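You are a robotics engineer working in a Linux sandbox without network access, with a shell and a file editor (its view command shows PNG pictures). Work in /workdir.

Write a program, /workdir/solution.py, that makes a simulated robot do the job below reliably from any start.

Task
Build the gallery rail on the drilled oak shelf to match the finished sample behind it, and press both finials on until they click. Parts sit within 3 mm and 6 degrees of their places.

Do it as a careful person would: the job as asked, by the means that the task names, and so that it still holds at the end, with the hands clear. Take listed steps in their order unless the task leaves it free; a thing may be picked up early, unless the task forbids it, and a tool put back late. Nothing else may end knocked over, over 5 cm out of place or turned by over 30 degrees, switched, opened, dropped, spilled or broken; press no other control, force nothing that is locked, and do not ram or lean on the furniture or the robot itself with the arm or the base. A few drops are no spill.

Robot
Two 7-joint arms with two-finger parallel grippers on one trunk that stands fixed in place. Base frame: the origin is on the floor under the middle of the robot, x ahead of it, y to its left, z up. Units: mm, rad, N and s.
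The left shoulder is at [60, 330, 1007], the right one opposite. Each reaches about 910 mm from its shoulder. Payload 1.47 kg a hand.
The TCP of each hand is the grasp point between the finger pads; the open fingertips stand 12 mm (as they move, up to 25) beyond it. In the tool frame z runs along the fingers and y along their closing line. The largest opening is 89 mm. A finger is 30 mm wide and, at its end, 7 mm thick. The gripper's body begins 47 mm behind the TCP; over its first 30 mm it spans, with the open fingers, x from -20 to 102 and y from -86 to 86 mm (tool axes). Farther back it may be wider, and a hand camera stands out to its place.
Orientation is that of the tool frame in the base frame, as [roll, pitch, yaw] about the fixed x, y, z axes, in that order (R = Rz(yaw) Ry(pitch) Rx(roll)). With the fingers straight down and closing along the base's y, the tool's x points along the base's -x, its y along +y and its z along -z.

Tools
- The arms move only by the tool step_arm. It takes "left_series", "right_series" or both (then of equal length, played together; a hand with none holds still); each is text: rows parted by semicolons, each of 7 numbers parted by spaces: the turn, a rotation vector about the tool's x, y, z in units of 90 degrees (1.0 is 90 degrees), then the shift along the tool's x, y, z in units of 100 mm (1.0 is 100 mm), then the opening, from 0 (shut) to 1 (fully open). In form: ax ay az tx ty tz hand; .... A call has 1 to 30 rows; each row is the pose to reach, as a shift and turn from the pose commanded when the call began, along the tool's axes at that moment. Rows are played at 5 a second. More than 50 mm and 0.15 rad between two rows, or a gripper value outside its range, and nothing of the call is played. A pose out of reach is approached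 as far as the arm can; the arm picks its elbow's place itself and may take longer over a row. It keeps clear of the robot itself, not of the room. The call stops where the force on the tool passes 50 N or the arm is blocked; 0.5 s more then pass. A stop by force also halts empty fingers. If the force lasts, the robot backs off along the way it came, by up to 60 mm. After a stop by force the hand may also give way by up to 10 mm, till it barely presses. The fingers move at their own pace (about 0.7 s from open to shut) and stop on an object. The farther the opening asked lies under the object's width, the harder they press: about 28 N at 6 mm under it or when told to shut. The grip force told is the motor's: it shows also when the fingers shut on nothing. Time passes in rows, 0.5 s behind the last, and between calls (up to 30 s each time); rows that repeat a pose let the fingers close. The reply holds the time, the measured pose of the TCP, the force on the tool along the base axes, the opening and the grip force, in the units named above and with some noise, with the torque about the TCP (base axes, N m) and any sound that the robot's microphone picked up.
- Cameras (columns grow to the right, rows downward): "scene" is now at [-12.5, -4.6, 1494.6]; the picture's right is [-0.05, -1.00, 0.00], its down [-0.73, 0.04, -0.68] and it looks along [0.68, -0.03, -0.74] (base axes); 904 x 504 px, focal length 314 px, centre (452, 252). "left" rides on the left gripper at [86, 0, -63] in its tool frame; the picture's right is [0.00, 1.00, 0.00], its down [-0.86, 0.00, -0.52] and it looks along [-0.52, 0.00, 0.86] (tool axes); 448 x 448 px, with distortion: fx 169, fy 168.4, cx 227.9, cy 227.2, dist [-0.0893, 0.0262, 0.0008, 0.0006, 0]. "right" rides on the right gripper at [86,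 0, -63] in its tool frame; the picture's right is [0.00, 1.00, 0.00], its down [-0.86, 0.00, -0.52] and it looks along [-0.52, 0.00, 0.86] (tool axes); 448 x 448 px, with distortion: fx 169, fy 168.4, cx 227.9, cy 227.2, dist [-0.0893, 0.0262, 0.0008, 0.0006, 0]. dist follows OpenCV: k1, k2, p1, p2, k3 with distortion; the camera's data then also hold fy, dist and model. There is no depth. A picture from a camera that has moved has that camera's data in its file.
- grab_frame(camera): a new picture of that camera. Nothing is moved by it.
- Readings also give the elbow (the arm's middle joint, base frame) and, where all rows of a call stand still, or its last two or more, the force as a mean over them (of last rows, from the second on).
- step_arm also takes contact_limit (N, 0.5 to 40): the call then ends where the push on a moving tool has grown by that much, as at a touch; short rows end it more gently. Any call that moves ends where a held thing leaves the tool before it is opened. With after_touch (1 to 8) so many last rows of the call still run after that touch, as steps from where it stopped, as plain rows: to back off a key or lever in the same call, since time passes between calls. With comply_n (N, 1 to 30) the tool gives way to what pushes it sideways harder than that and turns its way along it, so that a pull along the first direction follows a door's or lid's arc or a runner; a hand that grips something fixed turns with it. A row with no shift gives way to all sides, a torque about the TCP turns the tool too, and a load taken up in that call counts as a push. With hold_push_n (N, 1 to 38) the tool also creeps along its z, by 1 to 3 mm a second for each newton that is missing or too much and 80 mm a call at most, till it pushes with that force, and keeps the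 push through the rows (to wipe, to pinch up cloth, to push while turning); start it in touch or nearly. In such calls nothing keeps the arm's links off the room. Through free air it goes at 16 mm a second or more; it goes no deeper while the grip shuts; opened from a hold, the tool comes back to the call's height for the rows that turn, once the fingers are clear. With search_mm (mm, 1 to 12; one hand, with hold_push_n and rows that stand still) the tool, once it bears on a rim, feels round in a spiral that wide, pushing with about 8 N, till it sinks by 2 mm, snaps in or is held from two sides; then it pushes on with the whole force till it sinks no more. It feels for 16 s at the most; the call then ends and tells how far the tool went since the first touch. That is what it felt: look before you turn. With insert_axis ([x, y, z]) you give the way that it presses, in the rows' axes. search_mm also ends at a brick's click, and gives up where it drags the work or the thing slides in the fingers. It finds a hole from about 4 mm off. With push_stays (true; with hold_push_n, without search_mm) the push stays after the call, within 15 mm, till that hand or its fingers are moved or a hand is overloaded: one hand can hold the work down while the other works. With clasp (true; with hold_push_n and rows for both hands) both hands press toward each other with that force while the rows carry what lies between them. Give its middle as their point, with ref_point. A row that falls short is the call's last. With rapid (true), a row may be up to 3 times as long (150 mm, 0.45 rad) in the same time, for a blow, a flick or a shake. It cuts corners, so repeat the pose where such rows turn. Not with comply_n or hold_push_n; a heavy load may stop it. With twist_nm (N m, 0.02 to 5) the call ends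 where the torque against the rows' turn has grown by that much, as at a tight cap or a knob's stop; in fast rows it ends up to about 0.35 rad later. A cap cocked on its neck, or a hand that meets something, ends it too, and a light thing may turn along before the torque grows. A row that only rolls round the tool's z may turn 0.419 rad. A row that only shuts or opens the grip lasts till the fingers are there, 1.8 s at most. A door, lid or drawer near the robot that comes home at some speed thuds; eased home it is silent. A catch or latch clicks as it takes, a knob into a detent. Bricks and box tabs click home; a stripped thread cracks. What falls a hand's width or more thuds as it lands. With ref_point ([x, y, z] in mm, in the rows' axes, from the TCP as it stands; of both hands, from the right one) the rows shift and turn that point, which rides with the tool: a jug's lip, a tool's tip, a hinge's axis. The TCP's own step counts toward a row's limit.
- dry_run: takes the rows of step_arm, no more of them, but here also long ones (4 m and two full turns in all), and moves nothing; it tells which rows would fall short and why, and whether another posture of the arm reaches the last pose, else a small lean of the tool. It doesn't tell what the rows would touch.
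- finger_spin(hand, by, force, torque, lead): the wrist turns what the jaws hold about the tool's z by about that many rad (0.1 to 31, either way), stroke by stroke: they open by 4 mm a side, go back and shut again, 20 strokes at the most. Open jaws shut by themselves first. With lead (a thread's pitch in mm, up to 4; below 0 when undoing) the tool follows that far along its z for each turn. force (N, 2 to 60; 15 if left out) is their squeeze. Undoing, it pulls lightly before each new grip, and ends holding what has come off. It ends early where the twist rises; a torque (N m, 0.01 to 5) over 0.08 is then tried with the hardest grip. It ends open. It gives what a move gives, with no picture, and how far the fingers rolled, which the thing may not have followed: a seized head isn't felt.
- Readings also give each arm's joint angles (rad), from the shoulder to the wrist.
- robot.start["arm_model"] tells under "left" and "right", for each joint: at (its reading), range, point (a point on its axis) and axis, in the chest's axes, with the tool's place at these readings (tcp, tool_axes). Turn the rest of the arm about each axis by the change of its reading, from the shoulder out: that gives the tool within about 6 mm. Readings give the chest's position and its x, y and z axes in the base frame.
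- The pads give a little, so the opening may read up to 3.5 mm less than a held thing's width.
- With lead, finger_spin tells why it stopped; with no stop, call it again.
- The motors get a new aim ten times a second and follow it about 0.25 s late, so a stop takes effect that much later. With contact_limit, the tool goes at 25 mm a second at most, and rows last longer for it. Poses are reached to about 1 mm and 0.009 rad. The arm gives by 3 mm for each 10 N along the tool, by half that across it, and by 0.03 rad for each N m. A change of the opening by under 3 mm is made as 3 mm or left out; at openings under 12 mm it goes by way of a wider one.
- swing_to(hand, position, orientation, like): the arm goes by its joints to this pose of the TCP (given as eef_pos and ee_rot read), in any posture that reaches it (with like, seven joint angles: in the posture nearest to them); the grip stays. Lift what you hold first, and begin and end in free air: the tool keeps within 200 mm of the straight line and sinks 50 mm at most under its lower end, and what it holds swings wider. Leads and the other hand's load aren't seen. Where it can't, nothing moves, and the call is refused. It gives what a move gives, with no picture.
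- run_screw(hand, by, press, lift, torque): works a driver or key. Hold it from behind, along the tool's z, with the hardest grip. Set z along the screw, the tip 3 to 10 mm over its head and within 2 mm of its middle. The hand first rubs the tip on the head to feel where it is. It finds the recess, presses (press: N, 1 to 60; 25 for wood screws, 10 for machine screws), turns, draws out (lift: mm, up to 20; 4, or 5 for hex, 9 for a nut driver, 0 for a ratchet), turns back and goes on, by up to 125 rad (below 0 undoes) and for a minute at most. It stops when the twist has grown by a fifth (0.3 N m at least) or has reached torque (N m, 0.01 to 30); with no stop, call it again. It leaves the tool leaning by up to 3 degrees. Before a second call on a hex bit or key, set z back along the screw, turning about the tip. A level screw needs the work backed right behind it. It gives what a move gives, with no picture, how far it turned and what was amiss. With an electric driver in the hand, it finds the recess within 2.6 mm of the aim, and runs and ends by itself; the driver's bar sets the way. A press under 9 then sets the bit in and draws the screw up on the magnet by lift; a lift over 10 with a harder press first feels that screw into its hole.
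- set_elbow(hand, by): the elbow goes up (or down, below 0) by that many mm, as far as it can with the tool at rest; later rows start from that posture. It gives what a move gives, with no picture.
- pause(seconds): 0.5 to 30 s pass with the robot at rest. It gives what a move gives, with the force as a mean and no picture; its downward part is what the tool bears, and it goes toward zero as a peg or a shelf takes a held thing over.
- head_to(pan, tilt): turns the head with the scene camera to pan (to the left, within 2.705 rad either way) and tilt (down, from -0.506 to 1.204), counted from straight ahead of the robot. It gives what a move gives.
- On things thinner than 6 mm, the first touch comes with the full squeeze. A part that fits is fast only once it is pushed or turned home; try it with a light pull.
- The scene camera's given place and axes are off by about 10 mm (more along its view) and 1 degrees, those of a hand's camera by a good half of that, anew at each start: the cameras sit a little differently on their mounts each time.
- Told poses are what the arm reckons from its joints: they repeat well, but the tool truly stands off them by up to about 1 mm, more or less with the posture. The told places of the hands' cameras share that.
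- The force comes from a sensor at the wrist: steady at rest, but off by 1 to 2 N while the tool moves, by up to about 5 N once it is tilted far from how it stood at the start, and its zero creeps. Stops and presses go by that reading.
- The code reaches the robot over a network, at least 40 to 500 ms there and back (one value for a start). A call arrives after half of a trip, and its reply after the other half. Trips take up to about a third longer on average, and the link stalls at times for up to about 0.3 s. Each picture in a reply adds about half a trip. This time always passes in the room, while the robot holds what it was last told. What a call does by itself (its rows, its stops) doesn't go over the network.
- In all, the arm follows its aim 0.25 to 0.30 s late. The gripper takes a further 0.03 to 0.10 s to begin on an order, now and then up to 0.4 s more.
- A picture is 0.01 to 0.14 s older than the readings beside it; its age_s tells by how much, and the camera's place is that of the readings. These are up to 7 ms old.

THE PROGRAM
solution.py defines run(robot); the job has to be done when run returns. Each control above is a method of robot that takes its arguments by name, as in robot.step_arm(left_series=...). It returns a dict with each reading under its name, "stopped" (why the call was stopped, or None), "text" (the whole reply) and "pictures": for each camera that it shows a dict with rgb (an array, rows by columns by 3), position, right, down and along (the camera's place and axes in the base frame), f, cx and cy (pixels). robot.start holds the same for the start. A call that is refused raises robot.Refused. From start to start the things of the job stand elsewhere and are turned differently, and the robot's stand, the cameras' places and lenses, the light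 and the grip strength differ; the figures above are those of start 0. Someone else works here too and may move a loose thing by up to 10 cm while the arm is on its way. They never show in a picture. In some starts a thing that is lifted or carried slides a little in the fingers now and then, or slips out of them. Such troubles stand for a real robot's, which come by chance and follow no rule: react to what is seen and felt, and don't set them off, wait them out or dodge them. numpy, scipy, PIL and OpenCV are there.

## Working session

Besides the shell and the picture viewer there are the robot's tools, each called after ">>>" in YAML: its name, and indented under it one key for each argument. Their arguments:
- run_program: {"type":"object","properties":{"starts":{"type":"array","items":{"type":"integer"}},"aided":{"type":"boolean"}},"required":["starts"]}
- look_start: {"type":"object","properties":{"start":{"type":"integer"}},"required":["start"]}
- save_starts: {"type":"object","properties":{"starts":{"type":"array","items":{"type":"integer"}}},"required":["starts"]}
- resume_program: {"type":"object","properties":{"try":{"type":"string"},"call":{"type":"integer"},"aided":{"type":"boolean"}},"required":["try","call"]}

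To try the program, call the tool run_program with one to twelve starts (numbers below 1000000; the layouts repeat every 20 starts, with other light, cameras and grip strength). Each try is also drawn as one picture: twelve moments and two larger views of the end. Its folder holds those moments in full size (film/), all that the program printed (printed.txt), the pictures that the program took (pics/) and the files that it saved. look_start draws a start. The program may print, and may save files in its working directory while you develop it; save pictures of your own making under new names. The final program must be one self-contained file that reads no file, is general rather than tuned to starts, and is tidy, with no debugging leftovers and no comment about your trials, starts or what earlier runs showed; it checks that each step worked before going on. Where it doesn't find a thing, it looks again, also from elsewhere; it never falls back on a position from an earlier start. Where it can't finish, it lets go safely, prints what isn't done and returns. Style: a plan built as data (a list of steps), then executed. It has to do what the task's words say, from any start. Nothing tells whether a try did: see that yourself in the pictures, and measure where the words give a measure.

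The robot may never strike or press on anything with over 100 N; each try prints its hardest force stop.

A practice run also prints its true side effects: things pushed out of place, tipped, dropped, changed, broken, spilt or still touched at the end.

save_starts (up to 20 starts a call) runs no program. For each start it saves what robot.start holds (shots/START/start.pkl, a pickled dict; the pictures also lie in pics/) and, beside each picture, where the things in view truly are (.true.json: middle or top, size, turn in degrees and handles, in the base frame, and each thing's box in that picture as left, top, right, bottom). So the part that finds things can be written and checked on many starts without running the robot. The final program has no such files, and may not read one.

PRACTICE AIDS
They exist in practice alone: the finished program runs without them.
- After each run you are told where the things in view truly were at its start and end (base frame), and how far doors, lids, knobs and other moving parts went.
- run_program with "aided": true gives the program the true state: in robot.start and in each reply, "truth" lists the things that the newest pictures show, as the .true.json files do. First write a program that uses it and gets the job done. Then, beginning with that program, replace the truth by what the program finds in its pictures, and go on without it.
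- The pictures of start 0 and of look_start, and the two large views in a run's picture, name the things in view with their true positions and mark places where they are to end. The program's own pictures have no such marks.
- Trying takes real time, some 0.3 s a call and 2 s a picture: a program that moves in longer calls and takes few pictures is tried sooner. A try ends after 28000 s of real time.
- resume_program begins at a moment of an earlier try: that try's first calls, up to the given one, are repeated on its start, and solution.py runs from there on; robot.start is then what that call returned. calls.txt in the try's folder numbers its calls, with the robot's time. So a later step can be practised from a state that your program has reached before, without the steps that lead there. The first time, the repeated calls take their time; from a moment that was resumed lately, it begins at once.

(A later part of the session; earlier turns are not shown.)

>>> run_program:
  starts: [100,101,103,118]
  aided: true

```text
start 100: the program ran to its end; ended at 65 s after 38 calls; force stops 0; side effects: none; picture: runs/010_start100/film.png
truly, at the start (base frame, mm): drilled oak shelf middle [745.0, -10.0, 751.0], turned -90.0 degrees; turned spindle middle [676.0, 371.0, 781.0], turned -90.0 degrees; turned spindle middle [676.0, 335.0, 781.0], turned -90.0 degrees; turned spindle middle [676.0, 299.0, 781.0], turned -90.0 degrees; turned spindle middle [676.0, 263.0, 781.0], turned -90.0 degrees; turned spindle middle [724.0, 371.0, 781.0], turned -90.0 degrees; turned spindle middle [724.0, 335.0, 781.0], turned -90.0 degrees; turned spindle middle [724.0, 299.0, 781.0], turned -90.0 degrees; turned spindle middle [724.0, 263.0, 781.0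], turned -90.0 degrees; dark corner post middle [676.0, 407.0, 788.0], turned -90.0 degrees; short top rail middle [755.0, -305.0, 747.0], turned -81.0 degrees; dark corner post middle [724.0, 407.0, 788.0], turned -90.0 degrees; short top rail middle [716.0, -395.0, 747.0], turned -108.0 degrees; long top rail middle [561.0, -3.0, 747.0], turned -90.0 degrees; dark finial middle [597.0, -241.0, 752.0], turned -67.0 degrees; dark finial middle [640.0, -312.0, 752.0], turned -112.0 degrees
truly, at the end (base frame, mm): drilled oak shelf middle [745.0, -10.0, 751.0], turned -90.0 degrees; turned spindle middle [676.0, 371.0, 781.0], turned -90.0 degrees; turned spindle middle [676.0, 335.0, 781.0], turned -90.0 degrees; turned spindle middle [676.0, 299.0, 781.0], turned -90.0 degrees; turned spindle middle [676.0, 263.0, 781.0], turned -90.0 degrees; turned spindle middle [724.0, 371.0, 781.0], turned -90.0 degrees; turned spindle middle [724.0, 335.0, 781.0], turned -90.0 degrees; turned spindle middle [724.0, 299.0, 781.0], turned -90.0 degrees; turned spindle middle [724.0, 263.0, 781.0], turned -90.0 degrees; dark corner post middle [676.0, 407.0, 788.0], turned -90.0 degrees; short top rail middle [755.0, -305.0, 747.0], turned -81.0 degrees; dark corner post middle [724.0, 407.0, 788.0], turned -90.0 degrees; short top rail middle [716.0, -395.0, 747.0], turned -108.0 degrees; long top rail middle [561.0, -3.0, 747.0], turned -90.0 degrees; dark finial middle [597.0, -241.0, 752.0], turned -67.0 degrees; dark finial middle [640.0, -312.0, 752.0], turned -112.0 degrees
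33  81.27 133.37] [-32. -16. -12. 114.  -3.  81. 136.] None
 1 0.0 [ 379.3  -98.6 1080.5] [-179.98    0.11    0.09] [196.72  81.41 144.08] [  48.  -17.  -10.  115.   -3.   81. -141.] None
 1 6.4 [430.4 449.6 980.5] [ 0.17 -0.11  0.09] [265.63  64.88 -17.6 ] [  1. -17. -17. 131.  -5.  65. -13.] None
 1 12.7 [ 429.8 -450.1  980.2] [-0.   -0.11  0.21] [265.75  64.94  18.16] [ -0. -17. -16. 131.  -5.  65. -14.] None
 1 14.7 [580.4 392.3 950.4] [ 6.8  20.17 -0.19] [252.34  32.71  -0.33] [  5.  -1. -12. 128.   0.  33.  -0.] None
 2 17.3 [583.4 148.7 950.6] [-19.05  20.11  -0.09] [224.26  33.86  -0.04] [ 17.   5.   2. 122.  -0.  34.   0.] None
 3 19.4 [618.   30.1 871.6] [-19.91  20.11  -0.09] [165.54  28.17  13.92] [ 26.  25.   3. 107.  -8.  28.  15.] None
 4 23.0 [698.8 152.2 866.9] [-95.15  24.92  -0.08] [ 63.95  64.26 -99.97] [-12.  46.  29.  75.   5.  60. -88.] None
 5 26.8 [680.8  92.2 867.7] [-14.9   -0.06   0.09] [50.16 66.9   6.13] [19. 45.  3. 68. -3. 67.  7.] None
 6 30.5 [669.2  -1.9 856.9] [65.02 15.01 -0.02] [ 17.33  76.2  102.49] [ 41.  58. -16.  50.  -2.  75.  97.] None
 7 33.7 [650.9 332.9 871. ] [ 0.33 20.   -0.03] [208.37  24.08   0.03] [  4.  18.  -4. 118.   3.  24.  -2.] None
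 8 36.4 [430.5 449.9 980.1] [0.12 0.11 0.21] [266.79  64.51 -17.66] [ -6. -16. -11. 131.  -4.  65. -15.] None
 8 38.5 [ 584.4 -393.   963.6] [-6.73 20.11 -0.09] [243.24  35.1    0.06] [  4.  -1. -11. 126.  -0.  35.   0.] None
 9 41.1 [ 587.2 -148.   963.3] [19.01 20.   -0.19] [215.59  36.22  -0.32] [ 16.   4.   3. 120.  -1.  36.   1.] None
 10 43.0 [623.2 -49.2 884. ] [19.78 20.11  0.19] [168.15  29.23 -10.86] [ 23.  23.   4. 108.  -8.  29.  13.] None
 11 46.6 [ 699.7 -168.8  880. ] [95.07 25.21 -0.08] [ 63.53  66.01 100.85] [-13.  45.  29.  75.   5.  62. -89.] None
 12 50.3 [ 689.1 -110.8  877.3] [15.01 -0.17 -0.03] [46.49 68.66 -4.22] [17. 45.  3. 67. -3. 69.  5.] None
 13 54.1 [679.8 -18.  870.2] [-64.98  15.18  -0.03] [  17.03   77.03 -100.45] [ 39.  57. -16.  50.  -2.  76.  95.] None
 14 57.5 [ 664.3 -329.7  842.9] [-0.24 19.82 -0.02] [197.96  21.55  -0.55] [  0.  23.   0. 115.  -0.  22.   0.] None
 15 59.8 [ 544.4 -267.2  822.4] [ 7.19 20.11 -0.09] [316.17   9.26  -1.11] [  4.   9.   3. 142.  -2.   9.   2.] None
 16 62.2 [ 564.4 -357.5  823.5] [-2.99 19.88 -0.03] [298.58  10.88   0.21] [ -2.  11.  -1. 138.   1.  11.  -1.] None
 17 65.0 [ 430.  -450.7  980. ] [-0.    0.23 -0.03] [267.28  64.44  18.11] [ -9. -16.  -9. 131.  -3.  65. -16.] None
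real 46.09548854827881

start 101: the program ran to its end; ended at 57 s after 38 calls; force stops 0; side effects: none; picture: runs/010_start101/film.png
truly, at the start (base frame, mm): drilled oak shelf middle [745.0, 90.0, 751.0], turned -90.0 degrees; turned spindle middle [676.0, 471.0, 781.0], turned -90.0 degrees; turned spindle middle [676.0, 435.0, 781.0], turned -90.0 degrees; turned spindle middle [676.0, 399.0, 781.0], turned -90.0 degrees; turned spindle middle [676.0, 363.0, 781.0], turned -90.0 degrees; turned spindle middle [724.0, 471.0, 781.0], turned -90.0 degrees; turned spindle middle [724.0, 435.0, 781.0], turned -90.0 degrees; turned spindle middle [724.0, 399.0, 781.0], turned -90.0 degrees; turned spindle middle [724.0, 363.0, 781.0], turned -90.0 degrees; dark corner post middle [676.0, 507.0, 788.0], turned -90.0 degrees; short top rail middle [771.0, -196.0, 747.0], turned -86.0 degrees; dark corner post middle [724.0, 507.0, 788.0], turned -90.0 degrees; short top rail middle [750.0, -282.0, 747.0], turned -103.0 degrees; long top rail middle [581.0, 51.0, 747.0], turned -88.0 degrees; dark finial middle [566.0, -199.0, 752.0], turned -85.0 degrees; dark finial middle [608.0, -247.0, 749.0], turned -154.0 degrees
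truly, at the end (base frame, mm): drilled oak shelf middle [745.0, 90.0, 751.0], turned -90.0 degrees; turned spindle middle [676.0, 471.0, 781.0], turned -90.0 degrees; turned spindle middle [676.0, 435.0, 781.0], turned -90.0 degrees; turned spindle middle [676.0, 399.0, 781.0], turned -90.0 degrees; turned spindle middle [676.0, 363.0, 781.0], turned -90.0 degrees; turned spindle middle [724.0, 471.0, 781.0], turned -90.0 degrees; turned spindle middle [724.0, 435.0, 781.0], turned -90.0 degrees; turned spindle middle [724.0, 399.0, 781.0], turned -90.0 degrees; turned spindle middle [724.0, 363.0, 781.0], turned -90.0 degrees; dark corner post middle [676.0, 507.0, 788.0], turned -90.0 degrees; short top rail middle [771.0, -196.0, 747.0], turned -86.0 degrees; dark corner post middle [724.0, 507.0, 788.0], turned -90.0 degrees; short top rail middle [750.0, -282.0, 747.0], turned -103.0 degrees; long top rail middle [581.0, 51.0, 747.0], turned -88.0 degrees; dark finial middle [566.0, -199.0, 752.0], turned -85.0 degrees; dark finial middle [608.0, -247.0, 749.0], turned -154.0 degrees
, 0.0, 0.0], [0.0, 1.0, 0.0], [0.0, 0.0, 1.0]]
head pan, tilt: [0.049, 0.812]
 7 21.3 [ 445.9  376.2 1028.1] [-108.86    0.23    0.09] [ 236.96   72.82 -115.92] [-148. -109.   26.  114.   82.  156.  175.] None
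the left arm did not get where it was sent time: 22.9
left_eef_pos: [445.9, 376.2, 1028.1]
left_ee_rot: [-3.14, -0.004, -1.9]
left_ft_force: [0.1, -0.2, 0.1]
left_wrist_torque: [0.02, 0.01, -0.01]
left_opening: 88.8
left_grasp_force: 0.0
left_joint angles: [-2.585, -1.894, 0.447, 1.991, 1.428, 2.717, 3.061]
left_elbow: [321.0, 194.0, 958.8]
left hand out of reach, approached as far as the arm can: row 2 (row 2: joint 7 at its end (1 is at the shoulder); short by 6.0 mm and 0.122 rad)
right_eef_pos: [430.2, -450.0, 980.4]
right_ee_rot: [3.139, 0.003, -0.002]
right_ft_force: [0.0, 0.0, 0.0]
right_wrist_torque: [0.0, 0.0, -0.03]
right_opening: 88.8
right_grasp_force: 0.0
right_joint angles: [-0.175, -0.278, -0.126, 2.286, -0.04, 1.134, -0.278]
right_elbow: [29.0, -330.9, 1303.0]
left joints allow a turn about the tool's z of: [6.283, 0.0]
chest position: [0.0, -0.1, 1007.0]
chest axes: [[1.0, 0.0, 0.0], [0.0, 1.0, 0.0], [0.0, 0.0, 1.0]]
head pan, tilt: [0.049, 0.812]
 8 22.9 [ 445.9  376.2 1028.1] [-108.86    0.23    0.09] [ 236.96   72.82 -115.92] [-148. -109.   26.  114.   82.  156.  175.] None
 8 25.1 [ 581.9 -390.9  950.6] [-6.92 19.88  0.19] [249.68  33.24  -0.15] [ -6.  -1.  -1. 127.   0.  33.   0.] None
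 9 28.2 [ 583.9 -146.9  950.3] [19.07 19.88 -0.02] [222.23  34.24  -0.35] [  8.   5.  12. 121.  -2.  34.   1.] None
 10 30.9 [619.4  51.  871.3] [20.04 19.88 -0.19] [119.4   34.23 -22.27] [ 27.  34.  10.  94. -19.  35.  28.] None
 11 34.9 [697.9 -70.6 866.4] [94.95 25.1  -0.34] [53.38 62.06 93.11] [-10.  54.  42.  71.  -9.  59. -75.] None
 12 39.1 [681.8 -10.4 866.7] [15.18 -0.23 -0.09] [ 15.57  75.66 -12.05] [ 21.  57.  13.  48. -12.  76.  16.] None
 13 43.3 [630.1  51.6 856.5] [-64.95  15.13   0.09] [  19.1    77.02 -107.58] [ 41.  56.  -6.  51. -10.  77. 106.] None
 14 47.1 [ 661.5 -328.3  830.4] [-0.2  20.   -0.09] [202.3   19.33  -0.95] [ -9.  25.   9. 116. -10.  20.   8.] None
 15 49.9 [ 541.  -265.8  810. ] [ 7.29 20.    0.03] [319.38   7.09  -1.04] [ -6.  11.  12. 142. -12.   7.  10.] None
 16 52.7 [ 561.6 -354.9  810. ] [-2.95 19.88  0.09] [302.03   8.44   0.14] [-12.  13.   8. 139.  -8.   9.   6.] None
 17 56.2 [ 429.5 -450.2  978.8] [0.12 0.11 0.21] [267.59  64.47  18.36] [-24. -16.   5. 131.   2.  65. -20.] None
real 40.74832630157471

start 103: the program ran to its end; ended at 79 s after 38 calls; force stops 0; side effects: none; picture: runs/010_start103/film.png
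truly, at the start (base frame, mm): drilled oak shelf middle [729.0, -3.0, 751.0], turned 99.0 degrees; turned spindle middle [676.0, 421.0, 781.0], turned -90.0 degrees; turned spindle middle [676.0, 385.0, 781.0], turned -90.0 degrees; turned spindle middle [676.0, 349.0, 781.0], turned -90.0 degrees; turned spindle middle [676.0, 313.0, 781.0], turned -90.0 degrees; turned spindle middle [724.0, 421.0, 781.0], turned -90.0 degrees; turned spindle middle [724.0, 385.0, 781.0], turned -90.0 degrees; turned spindle middle [724.0, 349.0, 781.0], turned -90.0 degrees; turned spindle middle [724.0, 313.0, 781.0], turned -90.0 degrees; dark corner post middle [676.0, 457.0, 788.0], turned -90.0 degrees; short top rail middle [739.0, -263.0, 747.0], turned -91.0 degrees; dark corner post middle [724.0, 457.0, 788.0], turned -90.0 degrees; short top rail middle [763.0, -344.0, 747.0], turned -60.0 degrees; long top rail middle [551.0, -8.0, 747.0], turned -100.0 degrees; dark finial middle [556.0, -226.0, 752.0], turned -85.0 degrees; dark finial middle [554.0, -267.0, 752.0], turned -83.0 degrees
truly, at the end (base frame, mm): drilled oak shelf middle [729.0, -3.0, 751.0], turned 99.0 degrees; turned spindle middle [676.0, 421.0, 781.0], turned -90.0 degrees; turned spindle middle [676.0, 385.0, 781.0], turned -90.0 degrees; turned spindle middle [676.0, 349.0, 781.0], turned -90.0 degrees; turned spindle middle [676.0, 313.0, 781.0], turned -90.0 degrees; turned spindle middle [724.0, 421.0, 781.0], turned -90.0 degrees; turned spindle middle [724.0, 385.0, 781.0], turned -90.0 degrees; turned spindle middle [724.0, 349.0, 781.0], turned -90.0 degrees; turned spindle middle [724.0, 313.0, 781.0], turned -90.0 degrees; dark corner post middle [676.0, 457.0, 788.0], turned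 -90.0 degrees; short top rail middle [739.0, -263.0, 747.0], turned -91.0 degrees; dark corner post middle [724.0, 457.0, 788.0], turned -90.0 degrees; short top rail middle [763.0, -344.0, 747.0], turned -60.0 degrees; long top rail middle [551.0, -8.0, 747.0], turned -100.0 degrees; dark finial middle [556.0, -226.0, 752.0], turned -85.0 degrees; dark finial middle [554.0, -267.0, 752.0], turned -83.0 degrees
-17. -25. 124.  -7.  72. 137.] None
 1 0.0 [ 459.2 -173.7 1010.6] [179.97  -0.11   0.02] [216.71  69.41 158.53] [ 104.  -33.  -67.  118.  -31.   78. -133.] None
 1 6.9 [430.1 450.4 979.7] [ 0.29 -0.11  0.21] [266.19  64.7  -17.5 ] [ 16. -19. -31. 131. -11.  66.  -9.] None
 1 13.4 [ 430.4 -449.8  979.4] [-0.   -0.11  0.21] [265.74  64.79  18.09] [ 39. -26. -50. 130. -21.  68.  -0.] None
 1 15.7 [580.3 393.5 950.2] [ 6.62 19.82  0.09] [250.79  33.22  -0.41] [ 21.  -1. -28. 128.  -1.  33.   0.] None
 2 19.0 [584.1 150.4 951. ] [-19.01  19.88   0.03] [222.94  34.29  -0.1 ] [ 32.   5. -13. 121.   2.  34.  -1.] None
 3 21.9 [603.2  38.5 871.5] [-19.85  20.17   0.09] [182.34  26.6   14.63] [ 42.  23. -14. 111.   4.  26.   7.] None
 4 26.2 [684.5 158.3 866.4] [-95.19  25.1    0.08] [  78.82   62.19 -101.68] [ -2.  40.  13.  81.  19.  60. -97.] None
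 5 30.7 [665.2 100.5 867.5] [-14.9    0.11  -0.09] [68.19 63.53  5.81] [ 29.  41. -12.  76.   9.  64.   1.] None
 6 35.3 [669.3  -3.9 856.6] [64.91 14.9  -0.02] [ 16.31  76.49 102.36] [ 46.  60. -29.  49.  10.  76.  93.] None
 7 39.1 [650.  342.3 870.3] [ 0.89 19.88  0.09] [208.7   24.11  -0.37] [ 17.  19. -18. 118.  13.  25.  -9.] None
 8 42.5 [429.9 450.1 979.4] [-0.    0.   -0.15] [266.6   64.65 -18.13] [ 12. -18. -27. 131.  -9.  65. -10.] None
 8 44.8 [ 581.4 -394.9  951. ] [-6.99 20.11 -0.3 ] [250.57  32.94  -0.28] [ 50.  -1. -57. 128.  -2.  33.   1.] None
 9 48.0 [ 584.8 -150.7  950.5] [19.32 20.    0.03] [223.08  34.06   0.77] [ 64.   7. -46. 121.   9.  34.  -7.] None
 10 50.9 [603.9 -44.7 871.8] [20.   19.88  0.02] [183.71  26.78 -13.13] [ 60.  26. -34. 111.  22.  29.  -6.] None
 11 55.1 [ 685.2 -164.3  867.3] [94.85 25.32 -0.19] [ 79.61  62.21 102.12] [  14.   40.  -10.   80.   35.   65. -105.] None
 12 59.6 [ 666.8 -106.8  867.4] [15.3   0.11 -0.21] [68.78 63.46 -5.07] [ 43.  45. -34.  75.  25.  67.  -8.] None
 13 64.1 [668.9  -4.  857.1] [-64.95  15.01   0.09] [  21.04   74.86 -102.35] [ 54.  64. -48.  52.  28.  77.  85.] None
 14 68.1 [ 660.4 -331.7  830.1] [-0.15 19.82 -0.09] [202.78  19.47  -0.18] [ 32.  29. -33. 115.  34.  24. -24.] None
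 15 71.1 [ 541.8 -268.8  810.6] [ 7.17 20.    0.03] [318.97   7.21  -0.01] [ 43.  13. -31. 141.  30.   9. -23.] None
 16 74.1 [ 561.  -358.6  810.3] [-3.11 19.88 -0.03] [302.42   8.45   0.33] [ 36.  16. -34. 137.  36.  12. -27.] None
 17 77.8 [ 429.9 -449.9  980.3] [-0.12  0.11 -0.21] [267.07  64.56  17.68] [ 38. -26. -49. 131. -21.  68.  -0.] None
real 53.76167392730713

start 118: the program ran to its end; ended at 69 s after 38 calls; force stops 0; side effects: none; picture: runs/010_start118/film.png
truly, at the start (base frame, mm): drilled oak shelf middle [745.0, -60.0, 751.0], turned -90.0 degrees; turned spindle middle [676.0, 321.0, 781.0], turned -90.0 degrees; turned spindle middle [676.0, 285.0, 781.0], turned -90.0 degrees; turned spindle middle [676.0, 249.0, 781.0], turned -90.0 degrees; turned spindle middle [676.0, 213.0, 781.0], turned -90.0 degrees; turned spindle middle [724.0, 321.0, 781.0], turned -90.0 degrees; turned spindle middle [724.0, 285.0, 781.0], turned -90.0 degrees; turned spindle middle [724.0, 249.0, 781.0], turned -90.0 degrees; turned spindle middle [724.0, 213.0, 781.0], turned -90.0 degrees; dark corner post middle [676.0, 357.0, 788.0], turned -90.0 degrees; short top rail middle [717.0, -336.0, 747.0], turned -69.0 degrees; dark corner post middle [724.0, 357.0, 788.0], turned -90.0 degrees; short top rail middle [770.0, -422.0, 747.0], turned -96.0 degrees; long top rail middle [589.0, -18.0, 747.0], turned -91.0 degrees; dark finial middle [538.0, -353.0, 749.0], turned -4.0 degrees; dark finial middle [609.0, -376.0, 749.0], turned 28.0 degrees
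truly, at the end (base frame, mm): drilled oak shelf middle [745.0, -60.0, 751.0], turned -90.0 degrees; turned spindle middle [676.0, 321.0, 781.0], turned -90.0 degrees; turned spindle middle [676.0, 285.0, 781.0], turned -90.0 degrees; turned spindle middle [676.0, 249.0, 781.0], turned -90.0 degrees; turned spindle middle [676.0, 213.0, 781.0], turned -90.0 degrees; turned spindle middle [724.0, 321.0, 781.0], turned -90.0 degrees; turned spindle middle [724.0, 285.0, 781.0], turned -90.0 degrees; turned spindle middle [724.0, 249.0, 781.0], turned -90.0 degrees; turned spindle middle [724.0, 213.0, 781.0], turned -90.0 degrees; dark corner post middle [676.0, 357.0, 788.0], turned -90.0 degrees; short top rail middle [717.0, -336.0, 747.0], turned -69.0 degrees; dark corner post middle [724.0, 357.0, 788.0], turned -90.0 degrees; short top rail middle [770.0, -422.0, 747.0], turned -96.0 degrees; long top rail middle [589.0, -18.0, 747.0], turned -91.0 degrees; dark finial middle [538.0, -353.0, 749.0], turned -4.0 degrees; dark finial middle [609.0, -376.0, 749.0], turned 28.0 degrees
39. -15.  -3. 124.  -1.  71. 138.] None
 1 0.0 [ 492.4 -264.5  997. ] [179.91  -0.11  -0.03] [217.24  67.23 171.31] [  77.  -17.  -62.  119.  -16.   69. -158.] None
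 1 6.5 [430.2 450.6 980. ] [-0.11 -0.11 -0.02] [265.48  64.86 -18.14] [ -8. -16. -10. 131.  -3.  65. -16.] None
 1 13.1 [ 430.1 -450.1  979.5] [-0.   -0.23  0.09] [265.41  64.93  17.99] [ 26. -21. -40. 131. -14.  67.  -6.] None
 1 15.2 [580.1 392.1 950.2] [ 6.58 19.88 -0.03] [251.3   33.15  -0.42] [ -3.  -1.  -4. 128.   0.  33.  -0.] None
 2 17.9 [583.8 149.1 950.4] [-18.73  20.    -0.3 ] [223.45  34.05   0.08] [ 10.   5.   9. 122.  -1.  34.   1.] None
 3 20.4 [618.4 -20.4 870.8] [-20.08  20.     0.09] [138.31  31.53  19.42] [ 25.  30.   8.  99. -16.  32.  24.] None
 4 24.4 [698.9 102.5 866.4] [-94.96  24.92   0.08] [ 57.75  62.91 -95.64] [-12.  51.  39.  73.  -6.  59. -79.] None
 5 28.4 [680.5  42.5 866.9] [-15.01   0.29   0.09] [32.88 70.14  9.94] [ 19.  50.  12.  60. -10.  70.  14.] None
 6 32.3 [644.8 -35.2 856.8] [65.08 15.01  0.2 ] [ 16.55  77.66 105.61] [ 41.  57.  -8.  49.  -8.  77. 103.] None
 7 35.9 [649.4 288.8 870.1] [-3.72 19.94 -0.3 ] [208.23  24.07  -0.11] [  0.  18.   4. 118.  -2.  24.   2.] None
 8 38.8 [429.8 450.  979.3] [-0.17  0.17  0.32] [267.97  64.32 -17.89] [-12. -16.  -5. 131.  -2.  64. -17.] None
 8 41.0 [ 582.9 -393.4  950.7] [-6.81 20.    0.19] [248.89  33.14   0.47] [ 32.  -1. -38. 127.  -0.  33.   0.] None
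 9 43.7 [ 585.7 -148.4  951.4] [19.16 20.   -0.09] [221.2   34.3    0.05] [ 41.   5. -23. 121.   3.  34.  -3.] None
 10 45.8 [ 622.3 -100.5  871.8] [19.89 20.    0.03] [191.81  25.59  -3.99] [ 44.  22. -23. 113.  15.  26.  -8.] None
 11 49.6 [ 699.6 -219.8  867.4] [95.08 24.98 -0.19] [ 67.81  66.23 105.49] [   1.   42.    1.   76.   27.   66. -105.] None
 12 53.5 [ 683.9 -161.6  866.9] [14.9  -0.   -0.09] [68.72 63.55 -0.28] [ 30.  42. -22.  76.  16.  65.  -8.] None
 13 57.4 [687.1 -61.1 856.5] [-65.08  15.13  -0.2 ] [ 33.49  70.58 -98.7 ] [ 49.  58. -40.  60.  19.  71.  83.] None
 14 61.0 [ 662.9 -330.   831.3] [ 0.01 19.88 -0.3 ] [200.4   19.79  -0.73] [ 21.  26. -21. 115.  22.  21. -15.] None
 15 63.5 [ 542.4 -268.6  811. ] [ 7.46 20.11  0.19] [318.75   7.16   2.35] [ 28.  11. -18. 142.  19.   8. -15.] None
 16 66.1 [ 563.1 -357.3  810.8] [-3.01 19.82 -0.09] [300.17   8.81  -0.2 ] [ 24.  14. -24. 138.  24.  10. -18.] None
 17 69.2 [ 429.9 -450.4  979.6] [-0.11  0.11  0.09] [266.84  64.57  18.04] [ 22. -20. -36. 131. -13.  66.  -7.] None
real 49.0055148601532
```

```bash
cd /workdir; head -c 1500 runs/010_start101/printed.txt; python dev/view.py runs/010_start103/v00[1-9].pkl runs/010_start103/v01[0-6].pkl -s 1 -c 4 --norot
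```

```text
['drilled oak shelf', 'turned spindle', 'turned spindle', 'turned spindle', 'turned spindle', 'turned spindle', 'turned spindle', 'turned spindle', 'turned spindle', 'dark corner post', 'short top rail', 'dark corner post', 'short top rail', 'long top rail', 'dark finial', 'dark finial']
 1 0.0 [ 456.2  328.6 1059.3] [179.97  -0.    -0.03] [ 210.6    77.77 -179.82] [-56. -25.  46. 118.  18.  81. 164.] None
 1 0.0 [ 456.9  -71.2 1018.7] [-179.97   -0.      0.03] [174.23  71.55 146.89] [  28.   -1.    5.  109.    0.   72. -147.] None
the left arm did not get where it was sent time: 3.6
left_eef_pos: [445.6, 376.5, 1027.9]
left_ee_rot: [3.142, -0.004, -1.9]
left_ft_force: [-0.2, -0.2, -0.1]
left_wrist_torque: [0.03, -0.03, 0.0]
left_opening: 88.8
left_grasp_force: 0.1
left_joint angles: [-2.587, -1.895, 0.447, 1.993, 1.428, 2.719, 3.06]
left_elbow: [321.0, 195.1, 958.0]
left hand out of reach, approached as far as the arm can: row 12 (row 12: the arm would meet the robot's body; short by 7.0 mm and 0.14 rad)
right_eef_pos: [456.9, -71.1, 1018.7]
right_ee_rot: [-3.141, 0.0, -3.141]
right_ft_force: [-0.1, 0.0, -0.1]
right_wrist_torque: [0.0, -0.02, -0.01]
right_opening: 88.8
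right_grasp_force: 0.1
right_joint angles: [0.485, -0.012, 0.093, 1.906, 0.002, 1.25, -2.564]
right_elbow: [100.8, -302.9, 1301.1]
left joints allow a turn about the tool's z of: [6.283, 0.0]
chest position: [0.0, -0.1, 1007.0]
chest axes: [[1.0, 0.0, 0.0], [0.0, 1.0, 0.0], [0.0, 0.0, 1.0]]
head pan, tilt: [0.
```

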